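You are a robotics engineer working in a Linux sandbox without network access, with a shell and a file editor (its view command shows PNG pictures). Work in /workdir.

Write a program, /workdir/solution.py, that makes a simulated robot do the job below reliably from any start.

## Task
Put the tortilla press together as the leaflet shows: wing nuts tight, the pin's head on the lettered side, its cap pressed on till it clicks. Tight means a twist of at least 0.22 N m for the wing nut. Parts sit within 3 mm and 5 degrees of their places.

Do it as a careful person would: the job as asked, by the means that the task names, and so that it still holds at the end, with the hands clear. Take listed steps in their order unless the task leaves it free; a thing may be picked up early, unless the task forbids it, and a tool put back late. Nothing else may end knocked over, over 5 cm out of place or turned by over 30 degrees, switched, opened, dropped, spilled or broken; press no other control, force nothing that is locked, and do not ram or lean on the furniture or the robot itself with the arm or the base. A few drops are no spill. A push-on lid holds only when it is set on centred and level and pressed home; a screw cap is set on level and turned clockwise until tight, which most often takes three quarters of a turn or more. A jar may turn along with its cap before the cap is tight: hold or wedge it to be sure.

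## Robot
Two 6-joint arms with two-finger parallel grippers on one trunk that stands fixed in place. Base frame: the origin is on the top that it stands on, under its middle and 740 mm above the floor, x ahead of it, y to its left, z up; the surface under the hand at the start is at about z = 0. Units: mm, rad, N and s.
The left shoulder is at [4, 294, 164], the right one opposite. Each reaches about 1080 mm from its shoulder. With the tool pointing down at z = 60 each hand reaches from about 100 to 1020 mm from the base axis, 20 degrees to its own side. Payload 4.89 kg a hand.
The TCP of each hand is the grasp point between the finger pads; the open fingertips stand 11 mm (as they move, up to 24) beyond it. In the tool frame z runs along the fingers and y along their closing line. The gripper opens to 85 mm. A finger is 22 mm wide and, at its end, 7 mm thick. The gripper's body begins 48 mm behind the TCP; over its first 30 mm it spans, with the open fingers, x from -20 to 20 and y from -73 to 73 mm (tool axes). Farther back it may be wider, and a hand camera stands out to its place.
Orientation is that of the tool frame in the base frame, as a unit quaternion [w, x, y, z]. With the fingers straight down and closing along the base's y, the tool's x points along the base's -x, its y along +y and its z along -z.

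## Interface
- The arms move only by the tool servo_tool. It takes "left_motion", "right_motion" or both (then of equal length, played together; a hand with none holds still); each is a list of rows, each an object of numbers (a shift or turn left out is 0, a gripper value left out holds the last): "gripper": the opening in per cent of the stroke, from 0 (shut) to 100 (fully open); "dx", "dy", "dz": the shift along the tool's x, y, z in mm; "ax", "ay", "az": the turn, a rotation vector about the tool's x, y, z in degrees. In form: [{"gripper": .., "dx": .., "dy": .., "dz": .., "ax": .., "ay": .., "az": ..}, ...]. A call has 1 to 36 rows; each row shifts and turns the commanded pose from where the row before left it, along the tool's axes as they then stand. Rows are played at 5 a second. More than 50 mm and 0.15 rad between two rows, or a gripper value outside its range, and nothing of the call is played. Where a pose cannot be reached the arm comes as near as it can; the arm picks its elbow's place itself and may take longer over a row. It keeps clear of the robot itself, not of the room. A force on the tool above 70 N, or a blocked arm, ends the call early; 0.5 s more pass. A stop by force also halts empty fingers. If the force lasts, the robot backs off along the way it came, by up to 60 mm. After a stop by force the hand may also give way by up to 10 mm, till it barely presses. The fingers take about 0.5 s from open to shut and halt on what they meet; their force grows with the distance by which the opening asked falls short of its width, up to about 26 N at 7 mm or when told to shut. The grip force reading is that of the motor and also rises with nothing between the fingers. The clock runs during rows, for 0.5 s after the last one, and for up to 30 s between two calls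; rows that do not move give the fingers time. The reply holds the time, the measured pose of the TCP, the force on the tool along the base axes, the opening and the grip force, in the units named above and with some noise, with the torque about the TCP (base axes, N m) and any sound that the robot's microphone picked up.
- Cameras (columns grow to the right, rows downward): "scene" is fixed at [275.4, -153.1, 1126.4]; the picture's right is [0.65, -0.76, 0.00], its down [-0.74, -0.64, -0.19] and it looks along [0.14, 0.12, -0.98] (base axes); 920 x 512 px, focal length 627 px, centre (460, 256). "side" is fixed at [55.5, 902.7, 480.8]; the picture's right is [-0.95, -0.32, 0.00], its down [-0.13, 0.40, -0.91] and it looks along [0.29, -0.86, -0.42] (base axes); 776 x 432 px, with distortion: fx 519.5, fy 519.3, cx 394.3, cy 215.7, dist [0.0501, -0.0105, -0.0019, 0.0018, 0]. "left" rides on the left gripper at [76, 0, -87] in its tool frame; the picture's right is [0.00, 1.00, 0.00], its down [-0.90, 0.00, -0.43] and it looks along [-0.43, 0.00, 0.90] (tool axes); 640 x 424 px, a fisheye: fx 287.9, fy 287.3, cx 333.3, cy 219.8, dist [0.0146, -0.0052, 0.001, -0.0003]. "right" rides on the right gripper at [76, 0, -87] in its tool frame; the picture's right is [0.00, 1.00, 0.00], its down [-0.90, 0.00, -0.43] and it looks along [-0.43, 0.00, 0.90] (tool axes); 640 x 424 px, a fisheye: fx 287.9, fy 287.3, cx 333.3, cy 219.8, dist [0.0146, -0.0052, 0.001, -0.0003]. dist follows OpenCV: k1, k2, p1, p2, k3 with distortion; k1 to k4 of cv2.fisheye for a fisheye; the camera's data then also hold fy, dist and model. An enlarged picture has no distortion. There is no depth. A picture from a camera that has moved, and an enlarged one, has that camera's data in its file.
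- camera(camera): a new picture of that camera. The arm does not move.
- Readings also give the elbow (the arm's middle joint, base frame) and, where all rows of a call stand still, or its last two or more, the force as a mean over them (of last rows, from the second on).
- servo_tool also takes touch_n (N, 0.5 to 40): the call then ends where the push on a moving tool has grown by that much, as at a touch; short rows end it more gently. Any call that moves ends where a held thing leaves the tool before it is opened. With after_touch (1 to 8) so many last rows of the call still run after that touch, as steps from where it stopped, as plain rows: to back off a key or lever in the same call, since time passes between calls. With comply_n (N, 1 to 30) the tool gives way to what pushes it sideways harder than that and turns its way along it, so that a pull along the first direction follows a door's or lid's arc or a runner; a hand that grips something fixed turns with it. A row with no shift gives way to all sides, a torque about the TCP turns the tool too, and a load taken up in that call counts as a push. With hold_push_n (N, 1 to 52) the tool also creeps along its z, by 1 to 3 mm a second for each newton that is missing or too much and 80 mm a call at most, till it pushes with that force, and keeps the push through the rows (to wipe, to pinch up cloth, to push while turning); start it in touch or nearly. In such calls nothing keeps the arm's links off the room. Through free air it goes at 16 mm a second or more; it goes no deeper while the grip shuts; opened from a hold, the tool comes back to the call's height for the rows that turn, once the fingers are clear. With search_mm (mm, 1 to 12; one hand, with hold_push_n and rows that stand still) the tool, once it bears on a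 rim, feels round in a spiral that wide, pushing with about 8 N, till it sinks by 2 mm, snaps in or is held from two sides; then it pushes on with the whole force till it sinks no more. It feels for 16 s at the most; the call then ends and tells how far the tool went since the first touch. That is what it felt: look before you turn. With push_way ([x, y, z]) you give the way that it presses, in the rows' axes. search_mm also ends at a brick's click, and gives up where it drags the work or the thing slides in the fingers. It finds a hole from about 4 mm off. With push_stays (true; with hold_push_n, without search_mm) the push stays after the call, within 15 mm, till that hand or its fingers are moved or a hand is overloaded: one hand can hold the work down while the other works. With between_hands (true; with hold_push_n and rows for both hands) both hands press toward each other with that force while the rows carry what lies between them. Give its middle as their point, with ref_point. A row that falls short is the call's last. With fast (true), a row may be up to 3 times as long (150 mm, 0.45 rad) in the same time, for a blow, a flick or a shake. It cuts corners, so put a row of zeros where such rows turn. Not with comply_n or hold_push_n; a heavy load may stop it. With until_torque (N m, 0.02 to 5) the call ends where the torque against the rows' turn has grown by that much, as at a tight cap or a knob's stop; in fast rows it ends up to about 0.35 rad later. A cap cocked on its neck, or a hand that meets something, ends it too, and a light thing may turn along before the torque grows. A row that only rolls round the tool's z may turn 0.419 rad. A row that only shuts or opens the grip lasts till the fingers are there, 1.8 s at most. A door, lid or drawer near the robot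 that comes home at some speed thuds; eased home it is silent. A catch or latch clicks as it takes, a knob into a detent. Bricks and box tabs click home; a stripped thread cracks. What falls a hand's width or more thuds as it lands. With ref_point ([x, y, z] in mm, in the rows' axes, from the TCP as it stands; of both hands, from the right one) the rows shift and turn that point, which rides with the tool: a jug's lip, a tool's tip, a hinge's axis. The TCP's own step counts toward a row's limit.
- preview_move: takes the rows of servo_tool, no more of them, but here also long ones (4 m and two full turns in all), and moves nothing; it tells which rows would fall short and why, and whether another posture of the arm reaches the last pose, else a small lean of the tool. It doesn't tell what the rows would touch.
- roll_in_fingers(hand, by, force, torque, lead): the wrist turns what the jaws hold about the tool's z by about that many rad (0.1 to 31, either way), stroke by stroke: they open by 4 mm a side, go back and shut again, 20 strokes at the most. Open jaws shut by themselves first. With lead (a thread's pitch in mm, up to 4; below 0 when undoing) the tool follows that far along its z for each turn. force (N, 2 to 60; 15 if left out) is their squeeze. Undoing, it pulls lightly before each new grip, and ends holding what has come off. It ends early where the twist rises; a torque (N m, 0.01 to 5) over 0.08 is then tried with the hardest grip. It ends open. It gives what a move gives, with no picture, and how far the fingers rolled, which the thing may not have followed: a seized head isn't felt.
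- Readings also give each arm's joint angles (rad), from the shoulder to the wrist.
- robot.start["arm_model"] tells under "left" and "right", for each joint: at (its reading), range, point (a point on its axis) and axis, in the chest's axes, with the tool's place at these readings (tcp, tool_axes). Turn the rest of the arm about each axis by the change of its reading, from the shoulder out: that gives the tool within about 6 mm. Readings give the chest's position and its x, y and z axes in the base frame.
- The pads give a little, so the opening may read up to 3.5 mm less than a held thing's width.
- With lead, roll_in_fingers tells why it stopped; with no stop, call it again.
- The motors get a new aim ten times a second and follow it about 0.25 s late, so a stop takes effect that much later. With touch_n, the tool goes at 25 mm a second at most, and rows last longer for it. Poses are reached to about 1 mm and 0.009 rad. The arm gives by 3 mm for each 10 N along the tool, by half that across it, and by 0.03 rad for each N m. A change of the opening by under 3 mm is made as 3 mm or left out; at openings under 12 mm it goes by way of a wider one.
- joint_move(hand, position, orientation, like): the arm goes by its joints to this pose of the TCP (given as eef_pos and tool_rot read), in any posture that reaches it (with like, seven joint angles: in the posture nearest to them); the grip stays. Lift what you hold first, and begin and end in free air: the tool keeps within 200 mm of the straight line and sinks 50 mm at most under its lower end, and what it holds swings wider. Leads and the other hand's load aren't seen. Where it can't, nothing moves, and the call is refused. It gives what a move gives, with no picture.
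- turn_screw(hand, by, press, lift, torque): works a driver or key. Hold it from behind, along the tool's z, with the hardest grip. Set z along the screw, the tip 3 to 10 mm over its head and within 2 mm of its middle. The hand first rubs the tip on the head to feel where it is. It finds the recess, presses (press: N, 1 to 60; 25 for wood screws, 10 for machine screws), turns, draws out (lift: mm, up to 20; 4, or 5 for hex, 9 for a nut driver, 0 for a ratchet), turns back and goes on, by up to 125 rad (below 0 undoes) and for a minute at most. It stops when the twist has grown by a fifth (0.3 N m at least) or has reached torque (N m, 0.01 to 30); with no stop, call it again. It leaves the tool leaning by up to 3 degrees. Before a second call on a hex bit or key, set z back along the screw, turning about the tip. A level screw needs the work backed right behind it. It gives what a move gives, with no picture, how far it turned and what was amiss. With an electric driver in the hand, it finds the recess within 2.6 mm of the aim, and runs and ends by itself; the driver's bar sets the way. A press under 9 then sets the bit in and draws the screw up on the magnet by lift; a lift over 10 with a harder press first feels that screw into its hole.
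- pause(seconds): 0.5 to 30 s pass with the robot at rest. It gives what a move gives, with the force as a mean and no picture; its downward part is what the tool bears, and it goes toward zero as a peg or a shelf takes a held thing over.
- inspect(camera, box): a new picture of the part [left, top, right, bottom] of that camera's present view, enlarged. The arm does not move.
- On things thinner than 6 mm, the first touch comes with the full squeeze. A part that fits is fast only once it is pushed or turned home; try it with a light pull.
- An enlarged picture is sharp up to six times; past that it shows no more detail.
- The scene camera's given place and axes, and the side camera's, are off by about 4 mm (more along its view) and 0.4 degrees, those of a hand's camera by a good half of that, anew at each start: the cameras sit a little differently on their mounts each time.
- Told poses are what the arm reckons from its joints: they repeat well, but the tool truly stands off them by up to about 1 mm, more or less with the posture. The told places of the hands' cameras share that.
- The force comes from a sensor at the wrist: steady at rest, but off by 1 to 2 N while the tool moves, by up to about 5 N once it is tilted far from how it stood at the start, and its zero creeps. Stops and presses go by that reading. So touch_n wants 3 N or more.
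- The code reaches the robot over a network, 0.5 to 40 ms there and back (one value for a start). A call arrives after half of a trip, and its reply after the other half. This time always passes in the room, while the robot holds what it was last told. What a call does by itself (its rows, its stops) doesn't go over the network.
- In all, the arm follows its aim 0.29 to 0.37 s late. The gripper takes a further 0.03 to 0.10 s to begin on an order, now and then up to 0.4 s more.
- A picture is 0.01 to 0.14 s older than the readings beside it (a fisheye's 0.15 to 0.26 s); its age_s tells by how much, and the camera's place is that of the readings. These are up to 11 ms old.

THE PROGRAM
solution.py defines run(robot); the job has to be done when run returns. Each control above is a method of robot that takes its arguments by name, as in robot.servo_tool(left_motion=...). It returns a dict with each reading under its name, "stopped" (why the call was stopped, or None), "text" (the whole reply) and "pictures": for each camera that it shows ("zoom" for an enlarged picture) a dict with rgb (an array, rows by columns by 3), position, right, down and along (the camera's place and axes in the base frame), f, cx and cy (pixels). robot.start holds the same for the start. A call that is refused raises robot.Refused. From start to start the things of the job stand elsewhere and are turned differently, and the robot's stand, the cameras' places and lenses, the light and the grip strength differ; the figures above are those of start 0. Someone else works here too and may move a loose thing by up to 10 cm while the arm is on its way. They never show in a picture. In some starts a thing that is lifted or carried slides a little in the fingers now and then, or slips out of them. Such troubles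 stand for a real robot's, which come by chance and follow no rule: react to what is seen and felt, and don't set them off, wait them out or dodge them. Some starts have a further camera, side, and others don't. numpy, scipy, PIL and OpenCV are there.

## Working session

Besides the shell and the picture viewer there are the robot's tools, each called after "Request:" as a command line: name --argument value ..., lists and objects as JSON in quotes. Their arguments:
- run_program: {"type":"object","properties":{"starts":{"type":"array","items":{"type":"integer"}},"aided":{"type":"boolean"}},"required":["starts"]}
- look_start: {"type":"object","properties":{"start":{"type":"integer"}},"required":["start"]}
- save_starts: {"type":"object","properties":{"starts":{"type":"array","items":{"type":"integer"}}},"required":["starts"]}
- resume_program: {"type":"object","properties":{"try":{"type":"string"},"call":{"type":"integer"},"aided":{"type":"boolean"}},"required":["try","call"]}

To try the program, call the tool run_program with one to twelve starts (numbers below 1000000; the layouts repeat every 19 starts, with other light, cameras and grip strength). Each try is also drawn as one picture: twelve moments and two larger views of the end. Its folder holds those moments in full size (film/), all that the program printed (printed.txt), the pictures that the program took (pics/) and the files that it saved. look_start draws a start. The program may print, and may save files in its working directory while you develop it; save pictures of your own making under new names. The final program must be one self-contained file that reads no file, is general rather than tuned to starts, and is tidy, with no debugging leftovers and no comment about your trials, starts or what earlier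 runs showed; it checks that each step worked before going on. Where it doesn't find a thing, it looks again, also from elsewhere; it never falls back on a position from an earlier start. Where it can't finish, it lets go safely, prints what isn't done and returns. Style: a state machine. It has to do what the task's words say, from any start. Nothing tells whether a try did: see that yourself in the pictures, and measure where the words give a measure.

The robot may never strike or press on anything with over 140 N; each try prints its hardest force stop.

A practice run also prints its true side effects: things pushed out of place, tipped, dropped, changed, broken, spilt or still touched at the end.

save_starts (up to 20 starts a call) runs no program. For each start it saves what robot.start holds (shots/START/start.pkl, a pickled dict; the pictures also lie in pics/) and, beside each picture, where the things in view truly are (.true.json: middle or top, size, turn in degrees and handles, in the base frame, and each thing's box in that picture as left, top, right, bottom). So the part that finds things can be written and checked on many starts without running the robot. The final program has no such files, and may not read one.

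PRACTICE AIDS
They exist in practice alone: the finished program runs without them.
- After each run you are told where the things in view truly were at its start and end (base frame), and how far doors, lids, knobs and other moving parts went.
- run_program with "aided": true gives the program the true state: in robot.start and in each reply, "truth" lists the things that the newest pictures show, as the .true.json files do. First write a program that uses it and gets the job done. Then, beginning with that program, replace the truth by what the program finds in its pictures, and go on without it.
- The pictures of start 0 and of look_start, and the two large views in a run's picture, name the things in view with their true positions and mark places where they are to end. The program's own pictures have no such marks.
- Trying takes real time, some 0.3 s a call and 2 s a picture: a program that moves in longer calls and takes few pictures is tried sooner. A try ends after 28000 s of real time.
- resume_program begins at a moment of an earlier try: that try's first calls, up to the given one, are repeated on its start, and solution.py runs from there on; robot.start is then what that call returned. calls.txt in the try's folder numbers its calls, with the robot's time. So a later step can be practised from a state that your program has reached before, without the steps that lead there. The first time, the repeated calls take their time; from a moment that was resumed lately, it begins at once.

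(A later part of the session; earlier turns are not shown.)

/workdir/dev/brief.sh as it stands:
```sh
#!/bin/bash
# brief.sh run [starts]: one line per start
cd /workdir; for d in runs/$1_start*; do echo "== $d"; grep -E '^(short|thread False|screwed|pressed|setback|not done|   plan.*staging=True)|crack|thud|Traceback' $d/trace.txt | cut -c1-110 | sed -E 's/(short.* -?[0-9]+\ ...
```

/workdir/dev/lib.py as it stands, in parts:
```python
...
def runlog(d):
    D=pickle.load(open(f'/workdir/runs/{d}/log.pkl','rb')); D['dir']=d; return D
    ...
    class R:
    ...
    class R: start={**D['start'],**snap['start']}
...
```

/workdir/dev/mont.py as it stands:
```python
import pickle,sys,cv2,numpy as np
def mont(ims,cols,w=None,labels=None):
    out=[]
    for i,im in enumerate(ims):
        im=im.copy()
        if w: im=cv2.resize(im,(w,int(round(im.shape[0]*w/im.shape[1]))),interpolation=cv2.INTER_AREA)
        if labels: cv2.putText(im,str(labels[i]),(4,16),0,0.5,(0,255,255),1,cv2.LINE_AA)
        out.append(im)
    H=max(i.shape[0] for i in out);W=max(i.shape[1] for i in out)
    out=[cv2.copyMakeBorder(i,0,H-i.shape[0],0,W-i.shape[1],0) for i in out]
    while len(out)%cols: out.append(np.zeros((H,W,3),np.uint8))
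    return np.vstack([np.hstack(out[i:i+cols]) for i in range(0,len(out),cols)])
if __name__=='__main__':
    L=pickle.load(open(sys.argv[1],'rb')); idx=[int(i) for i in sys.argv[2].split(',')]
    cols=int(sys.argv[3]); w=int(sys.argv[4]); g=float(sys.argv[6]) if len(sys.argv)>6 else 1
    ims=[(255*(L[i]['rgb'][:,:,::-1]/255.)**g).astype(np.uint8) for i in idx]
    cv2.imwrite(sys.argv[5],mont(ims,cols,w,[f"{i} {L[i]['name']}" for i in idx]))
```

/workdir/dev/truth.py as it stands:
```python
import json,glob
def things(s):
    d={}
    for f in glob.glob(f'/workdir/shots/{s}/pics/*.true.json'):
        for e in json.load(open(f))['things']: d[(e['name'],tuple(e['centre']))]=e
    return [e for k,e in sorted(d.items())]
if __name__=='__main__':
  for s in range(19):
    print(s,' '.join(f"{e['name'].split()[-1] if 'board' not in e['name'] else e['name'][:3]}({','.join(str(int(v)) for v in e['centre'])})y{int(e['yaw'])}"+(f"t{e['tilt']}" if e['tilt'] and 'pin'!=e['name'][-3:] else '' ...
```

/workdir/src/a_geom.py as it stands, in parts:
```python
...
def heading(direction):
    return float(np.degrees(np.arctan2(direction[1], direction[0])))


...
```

Request:
run_program --starts '[53,54,55,56,57,58,59,60,61,62]'

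```text
start 53: the program ran to its end; ended at 1162 s after 564 calls; force stops 0; side effects: none; picture: runs/049_start53/film.png
truly, at the start (base frame, mm): press base middle [343.0, -4.0, 56.0], turned -89.0 degrees; top plate middle [379.0, 353.0, 38.0], turned -89.0 degrees; press lever middle [209.0, 417.0, 22.0], turned -81.0 degrees; lever pin middle [336.0, -359.0, 21.0], turned -87.0 degrees; bearing block middle [201.0, -25.0, 12.0], turned 94.0 degrees; washer middle [338.0, -233.0, 19.0], turned 3.0 degrees; bearing block middle [186.0, -283.0, 18.0], turned 136.0 degrees; washer middle [341.0, -293.0, 19.0], turned 3.0 degrees; pin cap middle [181.0, -99.0, 9.0], turned -30.0 degrees; wing nut middle [213.0, -372.0, 20.0], turned -25.0 degrees; wing nut middle [368.0, -417.0, 11.0], turned -88.0 degrees; press leaflet middle [581.0, 31.0, 133.0], turned -89.0 degrees; plate board middle [339.0, 352.0, 5.0], turned -89.0 degrees
truly, at the end (base frame, mm): press base middle [343.0, -5.0, 56.0], turned -89.0 degrees; top plate middle [344.0, -15.0, 52.0], turned -88.0 degrees; press lever middle [343.0, 4.0, 92.0], turned -89.0 degrees; lever pin middle [339.0, 123.0, 91.0], turned -89.0 degrees; bearing block middle [290.0, -128.0, 36.0], turned -89.0 degrees; washer middle [403.0, -138.0, 49.0], turned 82.0 degrees; bearing block middle [402.0, -125.0, 36.0], turned -89.0 degrees; washer middle [291.0, -141.0, 49.0], turned 93.0 degrees; pin cap middle [382.0, 124.0, 91.0], turned 91.0 degrees; wing nut middle [403.0, -138.0, 60.0], turned -111.0 degrees; wing nut middle [291.0, -141.0, 60.0], turned 6.0 degrees
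end t 1162.0 calls 564

start 54: the program ran to its end; ended at 1134 s after 561 calls; force stops 0; side effects: none; picture: runs/049_start54/film.png
truly, at the start (base frame, mm): press base middle [378.0, 50.0, 56.0], turned -90.0 degrees; top plate middle [428.0, 376.0, 38.0], turned -90.0 degrees; press lever middle [229.0, 218.0, 12.0], turned -89.0 degrees; lever pin middle [390.0, -305.0, 21.0], turned -90.0 degrees; bearing block middle [528.0, -304.0, 12.0], turned 100.0 degrees; washer middle [398.0, -180.0, 19.0], turned 0.0 degrees; bearing block middle [221.0, -278.0, 12.0], turned 59.0 degrees; washer middle [398.0, -240.0, 19.0], turned 0.0 degrees; pin cap middle [253.0, -120.0, 13.0], turned 130.0 degrees; wing nut middle [310.0, -404.0, 10.0], turned 51.0 degrees; wing nut middle [224.0, -53.0, 10.0], turned -77.0 degrees; press leaflet middle [623.0, 50.0, 133.0], turned -90.0 degrees; fittings board middle [378.0, -240.0, 11.0], turned -90.0 degrees; plate board middle [388.0, 375.0, 5.0], turned -90.0 degrees
truly, at the end (base frame, mm): press base middle [377.0, 49.0, 56.0], turned -90.0 degrees; top plate middle [377.0, 39.0, 52.0], turned -90.0 degrees; press lever middle [377.0, 58.0, 92.0], turned -90.0 degrees; lever pin middle [376.0, 177.0, 91.0], turned -90.0 degrees; bearing block middle [321.0, -72.0, 36.0], turned -90.0 degrees; washer middle [432.0, -85.0, 49.0], turned 75.0 degrees; bearing block middle [432.0, -73.0, 36.0], turned -90.0 degrees; washer middle [321.0, -85.0, 49.0], turned 73.0 degrees; pin cap middle [419.0, 177.0, 91.0], turned 90.0 degrees; wing nut middle [320.0, -85.0, 60.0], turned 23.0 degrees; wing nut middle [432.0, -85.0, 60.0], turned 153.0 degrees; plate board middle [388.0, 375.0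, 5.0], turned -90.0 degrees
end t 1134.1 calls 561

start 55: the program ran to its end; ended at 1152 s after 535 calls; force stops 0; side effects: none; picture: runs/049_start55/film.png
truly, at the start (base frame, mm): press base middle [396.0, 52.0, 56.0], turned -88.0 degrees; top plate middle [418.0, 380.0, 38.0], turned -89.0 degrees; press lever middle [268.0, 378.0, 22.0], turned -89.0 degrees; lever pin middle [390.0, -305.0, 21.0], turned -90.0 degrees; bearing block middle [472.0, -160.0, 22.0], turned -19.0 degrees; washer middle [398.0, -180.0, 19.0], turned 0.0 degrees; bearing block middle [485.0, -349.0, 22.0], turned -9.0 degrees; washer middle [398.0, -240.0, 19.0], turned 0.0 degrees; pin cap middle [528.0, -266.0, 9.0], turned -163.0 degrees; wing nut middle [552.0, -209.0, 10.0], turned 136.0 degrees; wing nut middle [342.0, -381.0, 10.0], turned -105.0 degrees; press leaflet middle [618.0, 58.0, 133.0], turned -89.0 degrees; fittings board middle [378.0, -240.0, 11.0], turned -90.0 degrees; plate board middle [378.0, 379.0, 5.0], turned -89.0 degrees
truly, at the end (base frame, mm): press base middle [395.0, 51.0, 56.0], turned -88.0 degrees; top plate middle [394.0, 41.0, 52.0], turned -88.0 degrees; press lever middle [395.0, 59.0, 92.0], turned -88.0 degrees; lever pin middle [389.0, 178.0, 91.0], turned -88.0 degrees; bearing block middle [455.0, -69.0, 36.0], turned -88.0 degrees; washer middle [455.0, -82.0, 49.0], turned 54.0 degrees; bearing block middle [343.0, -72.0, 36.0], turned -88.0 degrees; washer middle [343.0, -85.0, 49.0], turned 69.0 degrees; pin cap middle [432.0, 180.0, 91.0], turned 92.0 degrees; wing nut middle [343.0, -85.0, 60.0], turned 86.0 degrees; wing nut middle [455.0, -82.0, 60.0], turned -13.0 degrees;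 plate board middle [378.0, 379.0, 5.0], turned -89.0 degrees
end t 1152.2 calls 535

start 56: the program ran to its end; ended at 1044 s after 493 calls; force stops 0; side effects: none; picture: runs/049_start56/film.png
truly, at the start (base frame, mm): press base middle [395.0, 61.0, 56.0], turned -88.0 degrees; top plate middle [429.0, 413.0, 38.0], turned -6.0 degrees; press lever middle [214.0, 162.0, 12.0], turned -92.0 degrees; lever pin middle [390.0, -305.0, 21.0], turned -90.0 degrees; bearing block middle [230.0, -216.0, 12.0], turned 91.0 degrees; washer middle [398.0, -180.0, 19.0], turned 0.0 degrees; bearing block middle [496.0, -256.0, 22.0], turned 14.0 degrees; washer middle [398.0, -240.0, 19.0], turned 0.0 degrees; pin cap middle [460.0, -383.0, 9.0], turned 177.0 degrees; wing nut middle [244.0, -88.0, 10.0], turned 83.0 degrees; wing nut middle [210.0, -152.0, 10.0], turned 103.0 degrees; press leaflet middle [627.0, 56.0, 133.0], turned -92.0 degrees; fittings board middle [378.0, -240.0, 11.0], turned -90.0 degrees; plate board middle [398.0, 387.0, 5.0], turned -91.0 degrees
truly, at the end (base frame, mm): press base middle [395.0, 60.0, 56.0], turned -89.0 degrees; top plate middle [395.0, 50.0, 52.0], turned -88.0 degrees; press lever middle [396.0, 69.0, 92.0], turned -89.0 degrees; lever pin middle [391.0, 188.0, 91.0], turned -89.0 degrees; bearing block middle [341.0, -62.0, 36.0], turned -89.0 degrees; washer middle [454.0, -73.0, 49.0], turned 51.0 degrees; bearing block middle [453.0, -60.0, 36.0], turned -89.0 degrees; washer middle [342.0, -75.0, 49.0], turned 54.0 degrees; pin cap middle [434.0, 189.0, 91.0], turned -89.0 degrees; wing nut middle [454.0, -73.0, 60.0], turned -1.0 degrees; wing nut middle [342.0, -75.0, 60.0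], turned 96.0 degrees; plate board middle [398.0, 387.0, 5.0], turned -91.0 degrees
end t 1043.6 calls 493

start 57: the program ran to its end; ended at 1082 s after 514 calls; force stops 0; side effects: none; picture: runs/049_start57/film.png
truly, at the start (base frame, mm): press base middle [386.0, 58.0, 56.0], turned -91.0 degrees; top plate middle [398.0, 358.0, 38.0], turned -93.0 degrees; press lever middle [248.0, 334.0, 22.0], turned -89.0 degrees; lever pin middle [379.0, -308.0, 21.0], turned -86.0 degrees; bearing block middle [246.0, -227.0, 22.0], turned 107.0 degrees; washer middle [380.0, -182.0, 19.0], turned 4.0 degrees; bearing block middle [479.0, -267.0, 22.0], turned 74.0 degrees; washer middle [384.0, -242.0, 19.0], turned 4.0 degrees; pin cap middle [374.0, -402.0, 9.0], turned -112.0 degrees; wing nut middle [279.0, -132.0, 10.0], turned -170.0 degrees; wing nut middle [192.0, -144.0, 10.0], turned 58.0 degrees; press leaflet middle [628.0, 52.0, 133.0], turned -89.0 degrees; fittings board middle [364.0, -244.0, 11.0], turned -86.0 degrees
truly, at the end (base frame, mm): press base middle [386.0, 58.0, 56.0], turned -91.0 degrees; top plate middle [386.0, 48.0, 52.0], turned -91.0 degrees; press lever middle [388.0, 67.0, 92.0], turned -92.0 degrees; lever pin middle [388.0, 186.0, 91.0], turned -91.0 degrees; bearing block middle [328.0, -63.0, 36.0], turned -91.0 degrees; washer middle [440.0, -77.0, 49.0], turned 77.0 degrees; bearing block middle [440.0, -64.0, 36.0], turned -91.0 degrees; washer middle [328.0, -75.0, 49.0], turned 77.0 degrees; pin cap middle [431.0, 185.0, 91.0], turned 89.0 degrees; wing nut middle [328.0, -75.0, 60.0], turned 84.0 degrees; wing nut middle [440.0, -77.0, 60.0], turned 156.0 degrees; plate board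 middle [387.0, 373.0, 5.0], turned -89.0 degrees
end t 1081.8 calls 514

start 58: the program ran to its end; ended at 1255 s after 578 calls; force stops 0; side effects: none; picture: runs/049_start58/film.png
truly, at the start (base frame, mm): press base middle [350.0, 34.0, 56.0], turned 175.0 degrees; top plate middle [431.0, 416.0, 38.0], turned -89.0 degrees; press lever middle [261.0, 358.0, 22.0], turned -78.0 degrees; lever pin middle [389.0, -305.0, 21.0], turned -90.0 degrees; bearing block middle [299.0, -243.0, 22.0], turned -25.0 degrees; washer middle [398.0, -180.0, 19.0], turned 0.0 degrees; bearing block middle [212.0, -200.0, 12.0], turned 147.0 degrees; washer middle [398.0, -240.0, 19.0], turned 0.0 degrees; pin cap middle [427.0, -112.0, 10.0], turned -177.0 degrees; wing nut middle [532.0, -235.0, 10.0], turned 102.0 degrees; wing nut middle [446.0, -343.0, 20.0], turned -179.0 degrees; press leaflet middle [631.0, 93.0, 133.0], turned -90.0 degrees; fittings board middle [378.0, -240.0, 11.0], turned -90.0 degrees
truly, at the end (base frame, mm): press base middle [349.0, 31.0, 56.0], turned 175.0 degrees; top plate middle [339.0, 31.0, 52.0], turned 174.0 degrees; press lever middle [358.0, 29.0, 92.0], turned 174.0 degrees; lever pin middle [477.0, 20.0, 91.0], turned 175.0 degrees; bearing block middle [234.0, 98.0, 36.0], turned 174.0 degrees; washer middle [210.0, -13.0, 49.0], turned -28.0 degrees; bearing block middle [223.0, -14.0, 36.0], turned 174.0 degrees; washer middle [221.0, 99.0, 49.0], turned -36.0 degrees; pin cap middle [473.0, -22.0, 91.0], turned -5.0 degrees; wing nut middle [210.0, -13.0, 60.0], turned 173.0 degrees; wing nut middle [220.0, 99.0, 60.0], turned -170.0 degrees; plate board middle [391.0, 415.0, 5.0],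 turned -89.0 degrees
setback: the lever slipped out of the fingers
setback: the pin has slid too far in the fingers
end t 1254.9 calls 578

start 59: the program ran to its end; ended at 1295 s after 612 calls; force stops 0; side effects: none; picture: runs/049_start59/film.png
truly, at the start (base frame, mm): press base middle [371.0, 70.0, 56.0], turned -95.0 degrees; top plate middle [429.0, 396.0, 38.0], turned -89.0 degrees; press lever middle [215.0, 462.0, 19.0], turned -114.0 degrees; lever pin middle [383.0, -309.0, 21.0], turned -86.0 degrees; bearing block middle [431.0, -132.0, 22.0], turned 91.0 degrees; washer middle [382.0, -184.0, 19.0], turned 4.0 degrees; bearing block middle [541.0, -325.0, 12.0], turned -45.0 degrees; washer middle [387.0, -244.0, 19.0], turned 4.0 degrees; pin cap middle [531.0, -263.0, 9.0], turned 71.0 degrees; wing nut middle [236.0, -69.0, 10.0], turned 102.0 degrees; wing nut middle [240.0, -357.0, 11.0], turned 6.0 degrees; press leaflet middle [631.0, 74.0, 133.0], turned -89.0 degrees; fittings board middle [367.0, -245.0, 11.0], turned -86.0 degrees
truly, at the end (base frame, mm): press base middle [370.0, 69.0, 56.0], turned -95.0 degrees; top plate middle [369.0, 59.0, 52.0], turned -95.0 degrees; press lever middle [370.0, 78.0, 92.0], turned -96.0 degrees; lever pin middle [380.0, 197.0, 91.0], turned -95.0 degrees; bearing block middle [303.0, -47.0, 36.0], turned -95.0 degrees; washer middle [413.0, -70.0, 49.0], turned 62.0 degrees; bearing block middle [414.0, -57.0, 36.0], turned -95.0 degrees; washer middle [302.0, -59.0, 49.0], turned 118.0 degrees; pin cap middle [423.0, 193.0, 91.0], turned 85.0 degrees; wing nut middle [302.0, -59.0, 60.0], turned 21.0 degrees; wing nut middle [413.0, -70.0, 60.0],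 turned 96.0 degrees; plate board middle [389.0, 395.0, 5.0], turned -89.0 degrees
setback: the nut is no longer where it was seen
setback: the lever slipped out of the fingers
end t 1294.6 calls 612

start 60: the program ran to its end; ended at 1182 s after 569 calls; force stops 0; side effects: none; picture: runs/049_start60/film.png
truly, at the start (base frame, mm): press base middle [398.0, -29.0, 56.0], turned -90.0 degrees; top plate middle [418.0, 307.0, 38.0], turned -89.0 degrees; press lever middle [253.0, 381.0, 22.0], turned 81.0 degrees; lever pin middle [356.0, -408.0, 21.0], turned -88.0 degrees; bearing block middle [279.0, -500.0, 12.0], turned 110.0 degrees; washer middle [361.0, -283.0, 19.0], turned 2.0 degrees; bearing block middle [235.0, -182.0, 12.0], turned 9.0 degrees; washer middle [363.0, -343.0, 19.0], turned 2.0 degrees; pin cap middle [388.0, -495.0, 10.0], turned -153.0 degrees; wing nut middle [366.0, -504.0, 10.0], turned -16.0 degrees; wing nut middle [275.0, -375.0, 20.0], turned -103.0 degrees; fittings board middle [343.0, -343.0, 11.0], turned -88.0 degrees; press leaflet middle [618.0, -16.0, 133.0], turned -89.0 degrees
truly, at the end (base frame, mm): press base middle [396.0, -30.0, 56.0], turned -91.0 degrees; top plate middle [397.0, -40.0, 52.0], turned -90.0 degrees; press lever middle [398.0, -21.0, 92.0], turned -90.0 degrees; lever pin middle [396.0, 98.0, 91.0], turned -91.0 degrees; bearing block middle [451.0, -152.0, 36.0], turned -91.0 degrees; washer middle [452.0, -164.0, 49.0], turned 91.0 degrees; bearing block middle [340.0, -151.0, 36.0], turned -90.0 degrees; washer middle [340.0, -163.0, 49.0], turned 31.0 degrees; pin cap middle [439.0, 98.0, 91.0], turned 89.0 degrees; wing nut middle [339.0, -163.0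, 60.0], turned -3.0 degrees; wing nut middle [451.0, -164.0, 60.0], turned -4.0 degrees; fittings board middle [343.0, -343.0, 11.0], turned -88.0 degrees
setback: the plate slipped out of the fingers
end t 1182.0 calls 569

start 61: the program ran to its end; ended at 1120 s after 531 calls; force stops 0; side effects: none; picture: runs/049_start61/film.png
truly, at the start (base frame, mm): press base middle [321.0, 64.0, 56.0], turned -90.0 degrees; top plate middle [384.0, 380.0, 38.0], turned -91.0 degrees; press lever middle [234.0, 383.0, 22.0], turned -91.0 degrees; lever pin middle [339.0, -305.0, 21.0], turned -90.0 degrees; bearing block middle [132.0, -70.0, 12.0], turned 168.0 degrees; washer middle [348.0, -180.0, 19.0], turned 0.0 degrees; bearing block middle [204.0, -387.0, 12.0], turned -14.0 degrees; washer middle [348.0, -240.0, 19.0], turned 0.0 degrees; pin cap middle [460.0, -325.0, 9.0], turned -140.0 degrees; wing nut middle [426.0, -168.0, 20.0], turned -3.0 degrees; wing nut middle [306.0, -373.0, 10.0], turned 12.0 degrees; press leaflet middle [572.0, 50.0, 133.0], turned -91.0 degrees; fittings board middle [328.0, -240.0, 11.0], turned -90.0 degrees
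truly, at the end (base frame, mm): press base middle [320.0, 63.0, 56.0], turned -90.0 degrees; top plate middle [319.0, 54.0, 52.0], turned -90.0 degrees; press lever middle [322.0, 72.0, 92.0], turned -91.0 degrees; lever pin middle [320.0, 191.0, 91.0], turned -90.0 degrees; bearing block middle [376.0, -57.0, 36.0], turned -90.0 degrees; washer middle [376.0, -71.0, 49.0], turned 60.0 degrees; bearing block middle [264.0, -58.0, 36.0], turned -90.0 degrees; washer middle [264.0, -70.0, 49.0], turned 60.0 degrees; pin cap middle [363.0, 191.0, 91.0], turned 90.0 degrees; wing nut middle [264.0, -71.0, 60.0], turned 8.0 degrees; wing nut middle [376.0, -71.0, 60.0], turned -172.0 degrees; plate board middle [343.0, 381.0, 5.0], turned -91.0 degrees
end t 1120.3 calls 531

start 62: the program ran to its end; ended at 1174 s after 540 calls; force stops 0; side effects: none; picture: runs/049_start62/film.png
truly, at the start (base frame, mm): press base middle [363.0, 63.0, 56.0], turned -90.0 degrees; top plate middle [427.0, 376.0, 38.0], turned -89.0 degrees; press lever middle [277.0, 374.0, 22.0], turned -89.0 degrees; lever pin middle [393.0, -314.0, 21.0], turned -86.0 degrees; bearing block middle [478.0, -368.0, 18.0], turned -45.0 degrees; washer middle [393.0, -189.0, 19.0], turned 4.0 degrees; bearing block middle [520.0, -246.0, 12.0], turned 72.0 degrees; washer middle [397.0, -249.0, 19.0], turned 4.0 degrees; pin cap middle [462.0, -169.0, 19.0], turned 106.0 degrees; wing nut middle [188.0, -71.0, 10.0], turned 106.0 degrees; wing nut middle [237.0, -166.0, 12.0], turned 16.0 degrees; press leaflet middle [626.0, 52.0, 133.0], turned -90.0 degrees; fittings board middle [377.0, -250.0, 11.0], turned -86.0 degrees; plate board middle [387.0, 375.0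, 5.0], turned -89.0 degrees
truly, at the end (base frame, mm): press base middle [363.0, 62.0, 56.0], turned -90.0 degrees; top plate middle [363.0, 53.0, 52.0], turned -89.0 degrees; press lever middle [363.0, 71.0, 92.0], turned -90.0 degrees; lever pin middle [360.0, 190.0, 91.0], turned -90.0 degrees; bearing block middle [308.0, -59.0, 36.0], turned -90.0 degrees; washer middle [420.0, -71.0, 49.0], turned 68.0 degrees; bearing block middle [420.0, -58.0, 36.0], turned -90.0 degrees; washer middle [308.0, -72.0, 49.0], turned 63.0 degrees; pin cap middle [403.0, 190.0, 91.0], turned 90.0 degrees; wing nut middle [420.0, -72.0, 60.0], turned 11.0 degrees; wing nut middle [308.0, -72.0, 60.0], turned -29.0 degrees; plate board middle [387.0, 375.0, 5.0], turned -89.0 degrees
setback: a close look does not show the nut
end t 1173.5 calls 540
```

```bash
cd /workdir && dev/brief.sh 049; ls runs/049_start53; cat dev/harness.py | head -120
```

```text
== runs/049_start53
-0.4|Pright w52 g3.9 take 3.2/32deg/o66 put 1.2/30deg|-0.0|-0.7|3.0|3.5|Pright w36 g2.2 take 2.6/30deg/o50 put 1.2/30deg|6.4|screwed True torque 0.64|5.4|screwed True torque 0.38|0.0|Pright w22 g2.4 take 3.0/15deg/o36 put 0.9/20deg|0.9|-0.3|pressed True -0.9
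== runs/049_start54
0.2|Pright w24 g5.6 take 1.9/15deg/o38 put 0.9/15deg|Pright w52 g3.8 take 2.5/45deg/o66 put 3.0/45deg|-0.9|-0.7|3.5|1.5|5.8|screwed True torque 0.57|Pright w14 g1.3 take 3.1/15deg/o28 put 1.0/15deg|5.2|screwed True torque 0.36|0.0|0.4|-0.2|pressed True -1.6
== runs/049_start55
1.0|-1.3|-0.5|3.6|8.4|after search 1.4|4.8|screwed True torque 0.61|5.4|screwed True torque 0.54|-0.1|0.1|Pright w20 g1.8 take 1.5/14deg/o34 put 0.8/15deg|Pleft w20 g1.8 take 1.3/14deg/o34 put 0.8/15deg|0.7|pressed True -0.0
== runs/049_start56
-0.3|-0.4|-0.1|2.4|3.2|4.8|screwed True torque 0.40|5.9|screwed True torque 0.42|-0.4|0.2|0.7|pressed True 0.1
== runs/049_start57
0.3|-0.0|0.6|2.9|2.1|Pleft w14 g0.7 take 1.6/1deg/o28 put 0.7/0deg|5.8|screwed True torque 0.51|5.1|screwed True torque 0.58|-0.9|0.1|0.7|pressed True 0.2
== runs/049_start58
4.8|0.0|0.2|1.8|2.3|5.3|screwed True torque 0.64|6.0|screwed True torque 0.55|setback: the lever slipped out of the fingers|-1.1|75.3|after search 8.0|setback: the pin has slid too far in the fingers|0.7|-0.8|pressed True -1.5
== runs/049_start59
-0.2|-0.4|-0.1|3.2|2.9|setback: the nut is no longer where it was seen|Pright w14 g1.9 take 3.9/21deg/o28 put 1.8/30deg|5.3|screwed True torque 0.35|5.0|screwed True torque 0.34|setback: the lever slipped out of the fingers|Pleft w24 g0.0 take 3.1/0deg/o38 put 7.0/62deg|0.7|-0.0|0.0|pressed True -0.5
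== runs/049_start60
setback: the plate slipped out of the fingers|3.5|-0.0|-0.2|2.5|2.4|Pright w36 g1.6 take 1.7/15deg/o50 put 0.8/15deg|4.4|screwed True torque 0.37|Pright w36 g3.1 take 2.2/1deg/o50 put 0.7/0deg|4.7|screwed True torque 0.36|-0.6|0.1|-0.6|pressed True -1.5
== runs/049_start61
0.9|-0.0|-0.6|3.1|2.1|Pright w36 g1.6 take 1.8/15deg/o50 put 0.8/15deg|5.7|screwed True torque 0.39|5.6|screwed True torque 0.37|0.5|0.0|Pright w20 g2.8 take 1.8/15deg/o34 put 0.9/15deg|0.4|pressed True -0.6
== runs/049_start62
0.5|-0.2|-0.4|3.0|3.0|6.2|screwed True torque 0.37|setback: a close look does not show the nut|Pright w14 g1.9 take 2.8/12deg/o28 put 1.8/30deg|6.0|screwed True torque 0.90|-0.3|0.3|-0.1|pressed True -0.9
calls.txt
film
film.png
log.pkl
pics
printed.txt
solution.py
trace.txt


# ================================================================ DEV HARNESS
import resource, pickle, time, traceback, sys, base64, zlib
SNAP = None
class Tap:
    def __init__(s, robot):
        s.r, s.start, s.Refused, s.n, s.last, s.calls = robot, robot.start, robot.Refused, 0, robot.start, []
        if SNAP: s.start = {**robot.start, **SNAP['start']}; s.n = SNAP['n']
        s.truth = {}
        s.see(robot.start)
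    def see(s, r):
        t = r.get('truth')
        if t: s.truth = t
    def __getattr__(s, name):
        f = getattr(s.r, name)
        def call(**kw):
            s.n += 1
            r = f(**kw); s.see(r)
            if 't' in r: s.last = r
            for p in r.get('pictures', {}).values(): p['call'] = s.n
            s.calls.append((s.n, name, kw, {k: v for k, v in r.items() if k != 'pictures'}))
            heard = [l for l in r.get('text', '').split('\n') if 'click' in l or 'thud' in l or 'crack' in l or 'sound' in l or 'heard' in l]
            if r.get('stopped') or heard: print(f"   [{s.n}] {str(r.get('stopped'))[11:70]} {heard or ''}")
            return r
        return call
_view_init = View.__init__
def _vi(self, picture, *a, **k):
    _view_init(self, picture, *a, **k); self.call = picture.get('call'); self.width = CUR.get('width', 85)
View.__init__ = _vi
CUR = {}
_picture = Arm.picture
def _pic(self, box):
    CUR['width'] = round(self.width); return _picture(self, box)
Arm.picture = _pic
def shape_key(shape):
    return next((k for k, v in SHAPES.items() if v is shape), None)
def pack(view, skip=None):
    return dict(call=view.call, pose=view.pose, f=view.focal, c=view.centre + .5, tool=view.blockers[0][2], width=view.width,
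                in_hand=[(shape_key(s), p) for o, s, p in view.blockers[1:] if o is not skip], capsules=view.capsules)
LOG = []
SUP = []
_support = support
def support(shape, pose, views, *a, **k):
    q = _support(shape, pose, views, *a, **k)
    if CUR.get('on'): SUP.append((q, pose, views))
    return q
def six(p): return untwist(p) * [1, 1, 1, 57.3, 57.3, 57.3]
def traced(name, subject):
    f = globals()[name]
    def g(*a, **k):
        CUR['on'] = True; SUP.clear(); th = subject(*a); before = th.pose.copy(); err = None
        try: r = f(*a, **k); return r
        except Trouble as e: err = e; r = None; raise
        finally:
            pose = r if name == 'locate_base' and r is not None else r[1] if name == 'best_fit' and r else th.pose
            hit = [e for e in SUP if e[1] is pose] or sorted(SUP, key=lambda e: e[0])
            if hit:
                q, pose, views = hit[-1]
                ref = shift(*(a[1].sights.mean(0) if name == 'locate_base' else th.shape.centre))
                print(f"   {name} {th.kind} q={q:.2f} moved {six(inverse(before @ ref) @ pose @ ref).round(1)} pics {[v.call for v in views]}", err or '')
                LOG.append(dict(what='fit', name=name, kind=th.kind, q=q, pose=pose, before=before, views=[pack(v, th) for v in views], n=CUR['tap'].n))
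            CUR['on'] = False; SUP.clear()
    globals()[name] = g
traced('examine', lambda arm, th: th); traced('confirm', lambda arm, th: th); traced('measure_hold', lambda arm, g: arm.load); traced('locate_base', lambda b, *a: b)
_best_fit = best_fit
traced('best_fit', lambda th, *a: th); _traced_fit = best_fit
def best_fit(*a): return _best_fit(*a) if CUR.get('on') else _traced_fit(*a)
def save(tap):
    pickle.dump(dict(log=LOG, calls=tap.calls, start={k: v for k, v in tap.start.items() if k != 'pictures'}), open('log.pkl', 'wb'))
np.set_printoptions(precision=2, suppress=True, linewidth=200)
def true_pose(e):
    kind = {'press base': 'base', 'top plate': 'plate', 'press lever': 'lever', 'lever pin': 'pin', 'bearing block': 'block', 'pin cap': 'cap',
            'wing nut': 'nut', 'press leaflet': 'leaflet'}.get(e['name'], e['name'])
    R = turn(Z, e['yaw'] + (90 if kind == 'leaflet' else 0))
    if kind == 'pin': R = R @ turn(X, -90)
    elif e['tilt'] > 30: R = R @ turn(X, e['tilt'])
    return kind, moved(R @ shift(*-SHAPES[kind].centre), e['centre'])
def setup(robot):
    tap = Tap(robot); room = Room()
    arms = [Arm(tap, n, room) for n in ('left', 'right')]
    arms[0].partner, arms[1].partner = arms[::-1]
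    return tap, room, arms
def snapshot(job, tap):
    st = {k: tap.start[k] for k in ('arm_model', 'chest position')}
    st['pictures'] = {h: dict({k: v for k, v in tap.start['pictures'][h].items() if k != 'rgb'}, rgb=np.zeros((424, 640, 0), np.uint8)) for h in ('left', 'right')}
    T = job.room.things
    return dict(n=tap.n, start=st, things=[(t.kind, t.pose, t.examined) for t in T], walls=(job.room.front, job.room.right),
                places=[T.index(p.thing) if p.thing else None for p in job.places], mounts=[a.mount for a in job.arms])
def restore(job):
    for k, p, e in SNAP['things']: job.room.things.append(Thing(k, twist(untwist(p)))); job.room.things[-1].examined = e
    job.room.front, job.room.right = SNAP['walls']
    for p, i in zip(job.places, SNAP['places']): p.thing = None if i is None else job.room.things[i]
    for a, m in zip(job.arms, SNAP['mounts']): a.mount = m
STOP_AFTER = None
class Enough(BaseException): pass
def run(robot):
    out = sys.stdout; sys.stdout = open('trace.txt', 'w')
    try: run_job(robot)
    finally: sys.stdout.close(); sys.stdout = out
    print(*[l[:150] for l in open('trace.txt').read().split('\n') if l.startswith(('setback', 'not done', 'end', 'Trace'))], sep='\n')
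def run_job(robot):
    tap = CUR['tap'] = Tap(robot); job = Job(tap)
    def wrap(name):
        f = getattr(job, name)
        def g():
            if name == 'choose':
                LOG.append(dict(what='snap', snap=snapshot(job, tap))); save(tap)
                if STOP_AFTER is not None and len(job.placed) >= STOP_AFTER: raise Enough
            print(f"{name} call {tap.n} t={tap.last.get('t', 0):.0f} cpu={time.process_time():.0f} mem={resource.getrusage(0).ru_maxrss // 1024}", job.place.name if name == 'inspect' else '', flush=True)
            r = f()
            if name == 'make_plan' and job.plan:
                p = job.plan; print(f"   plan {p.arm.name} staging={job.staging} w{p.grip.width} g{p.grip.cost:.1f} take {p.take.cost:.1f}/{angle(p.take.tool[:3,2],-Z):.0f}deg/o{p.take.opening} put {p.put.cost:.1f}/{angle(p.put.tool[:3,2],-Z):.0f}deg")
            if name == 'survey': print('   ', '; '.join(f'{t.kind} {t.middle.round().astype(int).tolist()}' for t in job.room.things if t not in job.placed))
            return r
        setattr(job, name, g)
    for name, f in list(vars(Job).items()):
        if callable(f) and f.__code__.co_argcount == 1 and name not in ('run',) and not name.startswith('_') and name not in NOT_STATES: wrap(name)
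    if SNAP: restore(job); job.get_ready = lambda: job.survey if globals().get('RESURVEY') else job.choose; job.ready = True; job.surveys = 1
    try: job.run()
```

View /workdir/runs/049_start58/film.png

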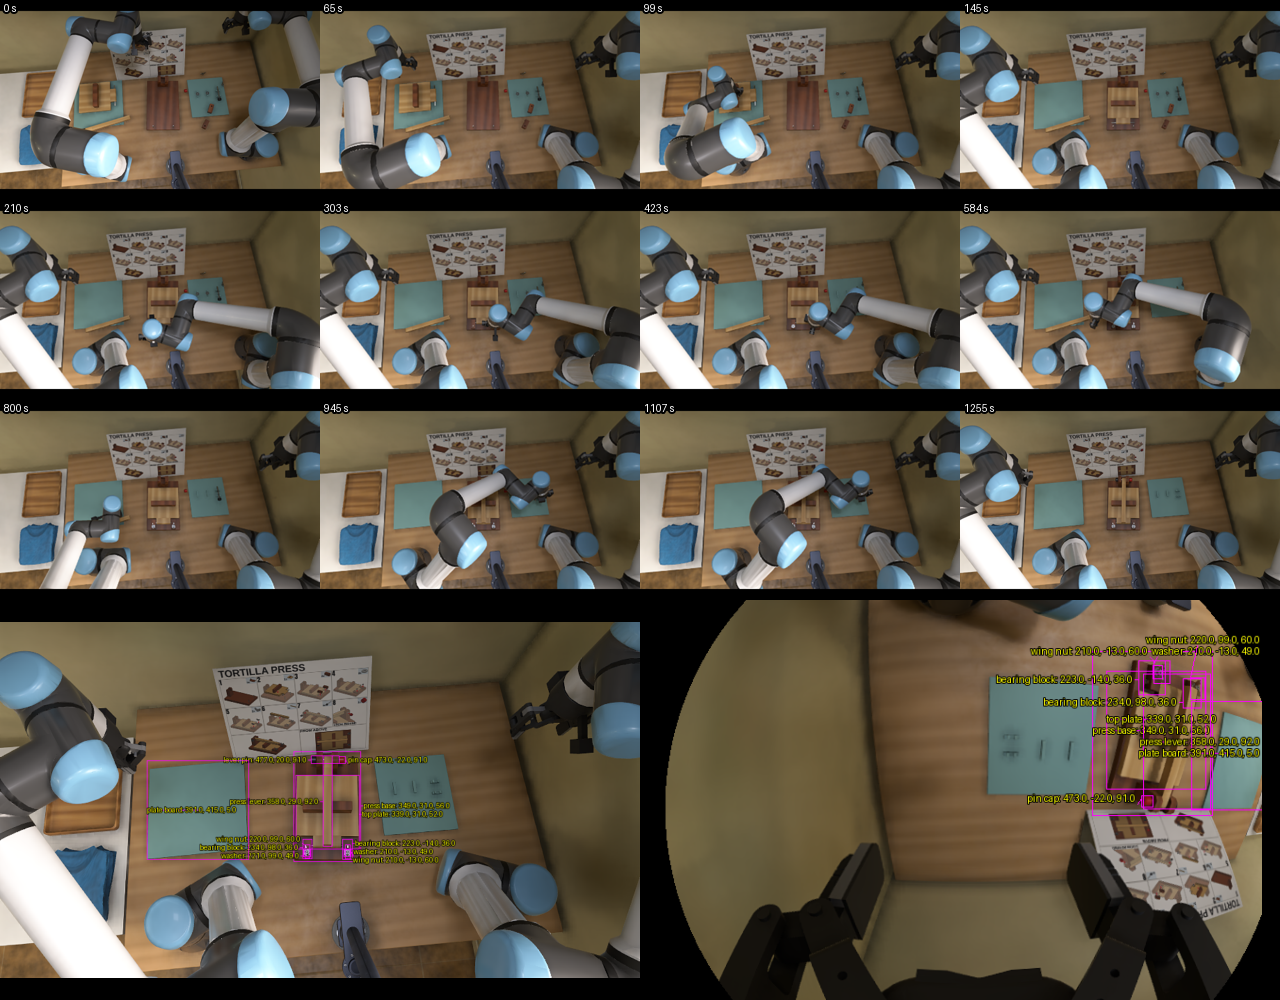

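```bash
cd /workdir && cat dev/calls.py | head -30; grep -n "screw\|tick_off" runs/049_start62/trace.txt | tail -12; grep -n -A60 "inspect.*lever pin" runs/049_start58/trace.txt | cut -c1-170 | head -90
```

```text
from lib import *
np.set_printoptions(precision=2,suppress=True,linewidth=200)
d=sys.argv[1]; D=runlog(d); a,b=int(sys.argv[2]),int(sys.argv[3])
def P(r,h):
    w,x,y,z=r[h+'_tool_rot']; return frame(r[h+'_eef_pos'],Rotation.from_quat([x,y,z,w]).as_matrix())
last=None
for n,name,kw,r in D['calls']:
    if name!='servo_tool': continue
    if a<=n<=b and last:
        for h in('left','right'):
            rows=kw.get(h+'_motion')
            if not rows: continue
            T=P(last,h)
            for q in rows: T=T@twist(np.array([q.get(k,0) for k in('dx','dy','dz','ax','ay','az')])*[1,1,1,np.pi/180,np.pi/180,np.pi/180])
            print(n,h[0],len(rows),'cmd',T[:3,3]-P(last,h)[:3,3],'got',P(r,h)[:3,3]-P(last,h)[:3,3],'at',r[h+'_eef_pos'],round(heading(-P(r,h)[:3,0])),'F',r[h+'_wrist_force'],r[h+'_width'],[k[:6] for k in kw if 'motion' not in k],[q['gripper'] for q in rows if 'gripper' in q] or '','STOP' if r['stopped'] else '')
    last=r
73:tick_off call 139 t=258 cpu=56 mem=295 
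97:tick_off call 170 t=314 cpu=61 mem=295 
121:tick_off call 201 t=367 cpu=66 mem=295 
142:screw call 233 t=423 cpu=70 mem=295 
145:screwed True torque 0.37
146:tick_off call 282 t=559 cpu=70 mem=295 
183:screw call 347 t=708 cpu=112 mem=338 
194:screwed True torque 0.90
195:tick_off call 407 t=859 cpu=112 mem=338 
217:tick_off call 448 t=933 cpu=117 mem=338 
241:tick_off call 491 t=1038 cpu=125 mem=338 
269:tick_off call 539 t=1166 cpu=153 mem=338 
216:inspect call 438 t=910 cpu=112 mem=295 lever pin
217-   grounded pin -1.7
218-   examine pin q=0.77 moved [-0.1  1.6 -0.   0.  -0.  -3.9] pics [441, 443] 
219-verify lever pin 406.2 94.1 [108.45  71.15 384.93]
220-make_plan call 443 t=922 cpu=114 mem=295 
221-   plan left staging=False w22 g2.5 take 4.0/15deg/o36 put 1.9/0deg
222-sight_place call 444 t=927 cpu=115 mem=295 
223-   locate_base base q=0.81 moved [ 0.2  1.3 -0.9  0.  -0.   0. ] pics [446, 448] 
224-pick call 448 t=939 cpu=116 mem=295 
225-   confirm pin q=0.90 moved [ 1.3  0.1  1.2 -0.   0.2  0. ] pics [451, 452] 
226-   measure_hold pin q=0.89 moved [-1.   0.3  0.2 -0.3 -1.  -0. ] pics [458, 459] 
227-align call 459 t=956 cpu=117 mem=295 
228-   measure_hold pin q=0.91 moved [ 0.6 -0.1 -0.2  0.1  1.4  0. ] pics [462, 463] 
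229-   locate_base base q=0.80 moved [-0.  0. -0.  0. -0.  0.] pics [446, 448, 464] 
230-insert call 464 t=967 cpu=118 mem=295 
231-   [468] row 5 (left hand): the force on the tool changed by as much 
232-short 75.3
233-short after search 8.0
234-back_out call 470 t=997 cpu=118 mem=295 
235-   locate_base base q=0.71 moved [-1.4  4.2 -1.4 -0.   0.  -0.2] pics [473, 475] 
236-align call 475 t=1010 cpu=118 mem=295 
237-   measure_hold pin q=0.90 moved [ 1.1 -0.1 -2.8  0.2  6.2  0. ] pics [477, 478] 
238-setback: the pin has slid too far in the fingers
239-recover call 478 t=1018 cpu=120 mem=295 
240-   [481] row 19 (left hand): the force on the tool changed by as muc 
241-survey call 484 t=1040 cpu=120 mem=295 
242-    base [349, 28, 54]; plate board [386, 417, 5]; fittings board [378, -240, 11]; leaflet [631, 89, 132]; cap [426, -113, 7]; pin [388, -306, 22]
243-choose call 497 t=1063 cpu=124 mem=295 
244:inspect call 497 t=1063 cpu=124 mem=295 lever pin
245-   grounded pin -1.0
246-   examine pin q=0.79 moved [  0.9  -0.2   0.9   1.3  -0.5 -16.5] pics [499, 501] 
247-verify lever pin 400.0 93.9 [107.97  68.77 379.01]
248-make_plan call 501 t=1071 cpu=126 mem=295 
249-   plan left staging=False w22 g2.5 take 4.0/15deg/o36 put 1.9/0deg
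250-sight_place call 502 t=1077 cpu=128 mem=295 
251-   locate_base base q=0.80 moved [-0.1 -0.2  1.5 -0.  -0.  -0.6] pics [504, 506] 
252-pick call 506 t=1089 cpu=129 mem=295 
253-   confirm pin q=0.90 moved [ 1.3  0.   1.2 -0.   0.2  0. ] pics [509, 510] 
254-   measure_hold pin q=0.89 moved [-1.  -0.1  0.   0.2 -1.   0. ] pics [516, 517] 
255-align call 517 t=1107 cpu=129 mem=295 
256-   measure_hold pin q=0.93 moved [ 0.7  0.1  0.1 -0.2  0.9  0. ] pics [520, 521] 
257-   locate_base base q=0.75 moved [-0.   0.1 -0.   0.  -0.   0. ] pics [504, 506, 522] 
258-insert call 522 t=1118 cpu=130 mem=295 
259-   [526] row 18 (left hand): the force on the tool changed by as muc 
260-short 0.7
261-let_go call 527 t=1136 cpu=130 mem=295 
262-verify call 529 t=1140 cpu=130 mem=295 
263-   locate_base base q=0.78 moved [ 0.3 -0.2 -0.   0.  -0.   0. ] pics [532, 534] 
264-   best_fit pin q=0.90 moved [ 0.7  0.2 -0.3 -0.5  0.1  0.1] pics [532, 534] 
265-verify lever pin 0.8 0.5 [ 0.24  0.6  -0.31]
266-tick_off call 534 t=1150 cpu=131 mem=295 
267-choose call 534 t=1150 cpu=131 mem=295 
268-inspect call 534 t=1150 cpu=131 mem=295 pin cap
269-   grounded cap -0.4
270-   examine cap q=0.89 moved [   1.9   -1.2   -3.     2.4  116.3 -104.3] pics [537, 539] 
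271-make_plan call 539 t=1161 cpu=133 mem=295 
272-   plan right staging=False w20 g1.2 take 1.1/1deg/o34 put 3.9/0deg
273-sight_place call 540 t=1166 cpu=142 mem=295 
274-   locate_base base q=0.84 moved [-0.3 -0.   0.9  0.   0.  -0. ] pics [542, 544] 
275-pick call 544 t=1181 cpu=142 mem=295 
276-   confirm cap q=0.94 moved [-0.8  0.   0.3 -0.   0.5  0. ] pics [547] 
277-   measure_hold cap q=0.95 moved [-0.1  0.  -1.6 -0.4 -0.8 -0. ] pics [553] 
278-align call 553 t=1202 cpu=143 mem=295 
279-   measure_hold cap q=0.95 moved [-0.2  0.   0.2 -0.1 -0.4 -0. ] pics [555] 
280-   locate_base base q=0.86 moved [ 0.  -0.   0.   0.   0.  -0.1] pics [542, 544, 556] 
281-back_pin call 556 t=1209 cpu=144 mem=295 
282-   [559] row 11 (left hand): the force on the tool changed by as muc 
283-insert call 560 t=1221 cpu=144 mem=295 
284-short -0.8
285-press call 562 t=1226 cpu=144 mem=295 
286-   [565]  ['heard: snap']
287-pressed True -1.5
288-   [568] row 3 (left hand): the force on the tool changed by as much 
289-let_go call 569 t=1236 cpu=144 mem=295 
290-verify call 571 t=1240 cpu=144 mem=295 
291-   locate_base base q=0.87 moved [ 0.2 -0.3 -0.6 -0.  -0.  -0.4] pics [575, 577] 
292-   best_fit cap q=0.94 moved [-0.2  0.4  0.4 -0.1 -0.4  0.2] pics [575, 577] 
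293-verify pin cap 0.6 0.5 [-0.35 -0.16  0.36]
294-tick_off call 577 t=1250 cpu=145 mem=295 
295-choose call 577 t=1250 cpu=145 mem=295 
296-finish call 577 t=1250 cpu=145 mem=295 
297-report call 578 t=1255 cpu=145 mem=295 
298-end t 1254.9 calls 578
```

```bash
cd /workdir/dev && python3 - <<'EOF'
from lib import *
np.set_printoptions(precision=2,suppress=True,linewidth=200)
D=runlog('049_start62')
for n,name,kw,r in D['calls']:
    if 385<=n<=407 and name=='servo_tool':
        h='right' if 'right_motion' in kw else 'left'; rows=kw[h+'_motion']
        w,x,y,z=r[h+'_tool_rot']; R=Rotation.from_quat([x,y,z,w]).as_matrix()
        print(n,len(rows),round(sum(q.get('az',0) for q in rows)),round(heading(-R[:,0])),r[h+'_eef_pos'],r[h+'_wrist_torque'],r[h+'_wrist_force'],r[h+'_width'],str(r['stopped'])[:40],r.get('heard'))
EOF
python3 calls.py 049_start58 460 472; sed -n 183,195p ../runs/049_start62/trace.txt
```

```text
385 2 0 63 [308.0, -71.7, 80.1] [0.1, 0.08, 0.02] [-1.6, 0.9, -1.5] 13.2 None None
386 14 180 20 [308.3, -72.0, 80.1] [0.0, 0.09, -0.13] [0.9, 0.1, -1.1] 13.2 stopped in row 5 (right hand): the torqu None
387 3 4 17 [308.2, -72.0, 80.1] [0.02, 0.06, 0.13] [-0.1, -0.2, -1.0] 12.9 None None
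388 3 4 13 [308.2, -72.0, 80.1] [0.15, 0.07, 0.1] [0.6, -1.1, -1.6] 12.9 None None
389 10 131 9 [308.3, -72.1, 80.1] [0.02, 0.05, -0.16] [0.6, 0.0, -1.1] 13.7 stopped in row 2 (right hand): the torqu None
390 3 4 6 [308.3, -72.1, 80.1] [0.11, 0.09, -0.02] [0.8, -0.7, -0.5] 13.7 None None
391 10 124 -2 [308.2, -72.2, 80.0] [0.02, 0.04, -0.19] [0.6, -0.1, -0.9] 13.7 stopped in row 3 (right hand): the torqu None
392 3 4 -5 [308.3, -72.2, 80.1] [0.08, 0.15, -0.05] [0.7, -1.2, 0.3] 13.2 None None
393 9 113 -11 [308.2, -72.2, 80.0] [0.08, 0.04, -0.19] [0.6, -0.3, -1.3] 13.7 stopped in row 3 (right hand): the torqu None
394 3 4 -14 [308.2, -72.2, 80.0] [0.17, -0.02, -0.03] [0.1, -1.3, -0.8] 13.2 None None
395 8 104 -18 [308.2, -72.3, 80.0] [0.12, 0.03, -0.18] [0.2, -0.6, -1.4] 13.7 stopped in row 2 (right hand): the torqu None
396 3 4 -21 [308.1, -72.3, 80.0] [0.05, 0.02, -0.03] [0.4, -0.6, -1.6] 13.2 None None
397 8 97 -27 [308.1, -72.3, 80.0] [0.04, 0.05, -0.18] [0.3, -0.1, -0.8] 13.7 stopped in row 3 (right hand): the torqu None
398 3 4 -30 [308.0, -72.3, 80.0] [0.03, 0.1, -0.07] [0.5, 0.1, -0.9] 13.2 None None
399 7 88 -36 [308.0, -72.3, 80.0] [0.02, 0.04, -0.18] [0.4, -0.2, -0.9] 13.7 stopped in row 3 (right hand): the torqu None
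400 3 4 -38 [307.9, -72.2, 80.0] [0.06, 0.12, -0.05] [0.8, -0.2, -1.0] 13.2 None None
401 7 80 -45 [307.9, -72.3, 80.0] [0.16, 0.0, -0.22] [-0.4, -1.0, -1.1] 13.2 stopped in row 3 (right hand): the torqu None
402 3 4 -47 [307.9, -72.2, 80.0] [0.08, -0.01, 0.06] [0.2, -0.1, -0.7] 13.2 None None
403 6 70 -48 [307.9, -72.3, 80.0] [0.14, -0.03, -0.15] [-0.4, -1.0, -0.7] 13.2 stopped in row 2 (right hand): the torqu None
404 3 4 -51 [307.9, -72.3, 80.0] [0.03, 0.18, 0.33] [1.9, -1.1, -1.2] 13.2 None None
405 3 4 -54 [307.6, -72.4, 79.8] [0.04, 0.13, 0.9] [-0.5, -0.7, 0.1] 14.3 None None
406 2 0 -56 [307.5, -72.4, 79.8] [0.05, 0.04, 0.01] [0.4, -0.4, -1.4] 45.9 None None
407 8 0 -56 [308.2, -72.4, 124.8] [0.15, 0.05, 0.0] [0.5, -1.0, -1.3] 45.9 None None
460 l 36 cmd [137.85 437.26  87.35] got [138.1 437.4  87.8] at [484.9, 149.9, 172.1] 86 F [0.5, -0.8, -0.1] 21.5 []  
461 l 6 cmd [  0.12   0.18 -60.  ] got [ -0.7  -0.3 -60.2] at [484.2, 149.6, 111.9] 85 F [0.1, 0.3, -0.1] 21.5 []  
465 l 4 cmd [ 0.22 -4.58 -0.7 ] got [ 0.7 -4.2  0. ] at [484.9, 145.4, 111.9] 86 F [0.4, 0.4, -0.2] 21.5 []  
466 l 7 cmd [-0.32 -0.26 -0.64] got [ 0.4 -0.4 -1.4] at [485.3, 145.0, 110.5] 86 F [0.1, 0.2, 0.1] 21.5 []  
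467 l 7 cmd [-0.6   0.06  0.31] got [-1.   0.   0.4] at [484.3, 145.0, 110.9] 86 F [0.4, 0.3, 0.1] 21.5 []  
468 l 36 cmd [ -3.9  -53.84   0.02] got [-0.3 -2.7  0. ] at [484.0, 142.3, 110.9] 86 F [0.2, 0.4, -0.2] 21.5 ['touch_']  STOP
469 l 4 cmd [ 0.04  0.5  -0.  ] got [0.1 0.2 0.1] at [484.1, 142.5, 111.0] 86 F [0.3, 0.5, -0.2] 21.5 []  
470 l 2 cmd [0. 0. 0.] got [ -2.9 -67.4   0.9] at [481.2, 75.1, 111.9] 85 F [0.0, 1.3, 0.0] 21.5 ['hold_p', 'search', 'push_w']  
471 l 18 cmd [ 5.42 74.78 -0.02] got [ 6.1 74.6 -0.5] at [487.3, 149.7, 111.4] 85 F [0.4, -0.4, 0.0] 21.5 []  
472 l 7 cmd [ -8.98 -13.08  57.7 ] got [ -8.6 -12.8  58.4] at [478.7, 136.9, 169.8] 90 F [0.5, 0.4, -0.2] 21.5 []  
screw call 347 t=708 cpu=112 mem=338 
thread True
   [386] row 5 (right hand): the torque grew by the amount asked; th 
   [389] row 2 (right hand): the torque grew by the amount asked; th 
   [391] row 3 (right hand): the torque grew by the amount asked; th 
   [393] row 3 (right hand): the torque grew by the amount asked; th 
   [395] row 2 (right hand): the torque grew by the amount asked; th 
   [397] row 3 (right hand): the torque grew by the amount asked; th 
   [399] row 3 (right hand): the torque grew by the amount asked; th 
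   [401] row 3 (right hand): the torque grew by the amount asked; th 
   [403] row 2 (right hand): the torque grew by the amount asked; th 
screwed True torque 0.90
tick_off call 407 t=859 cpu=112 mem=338 
```

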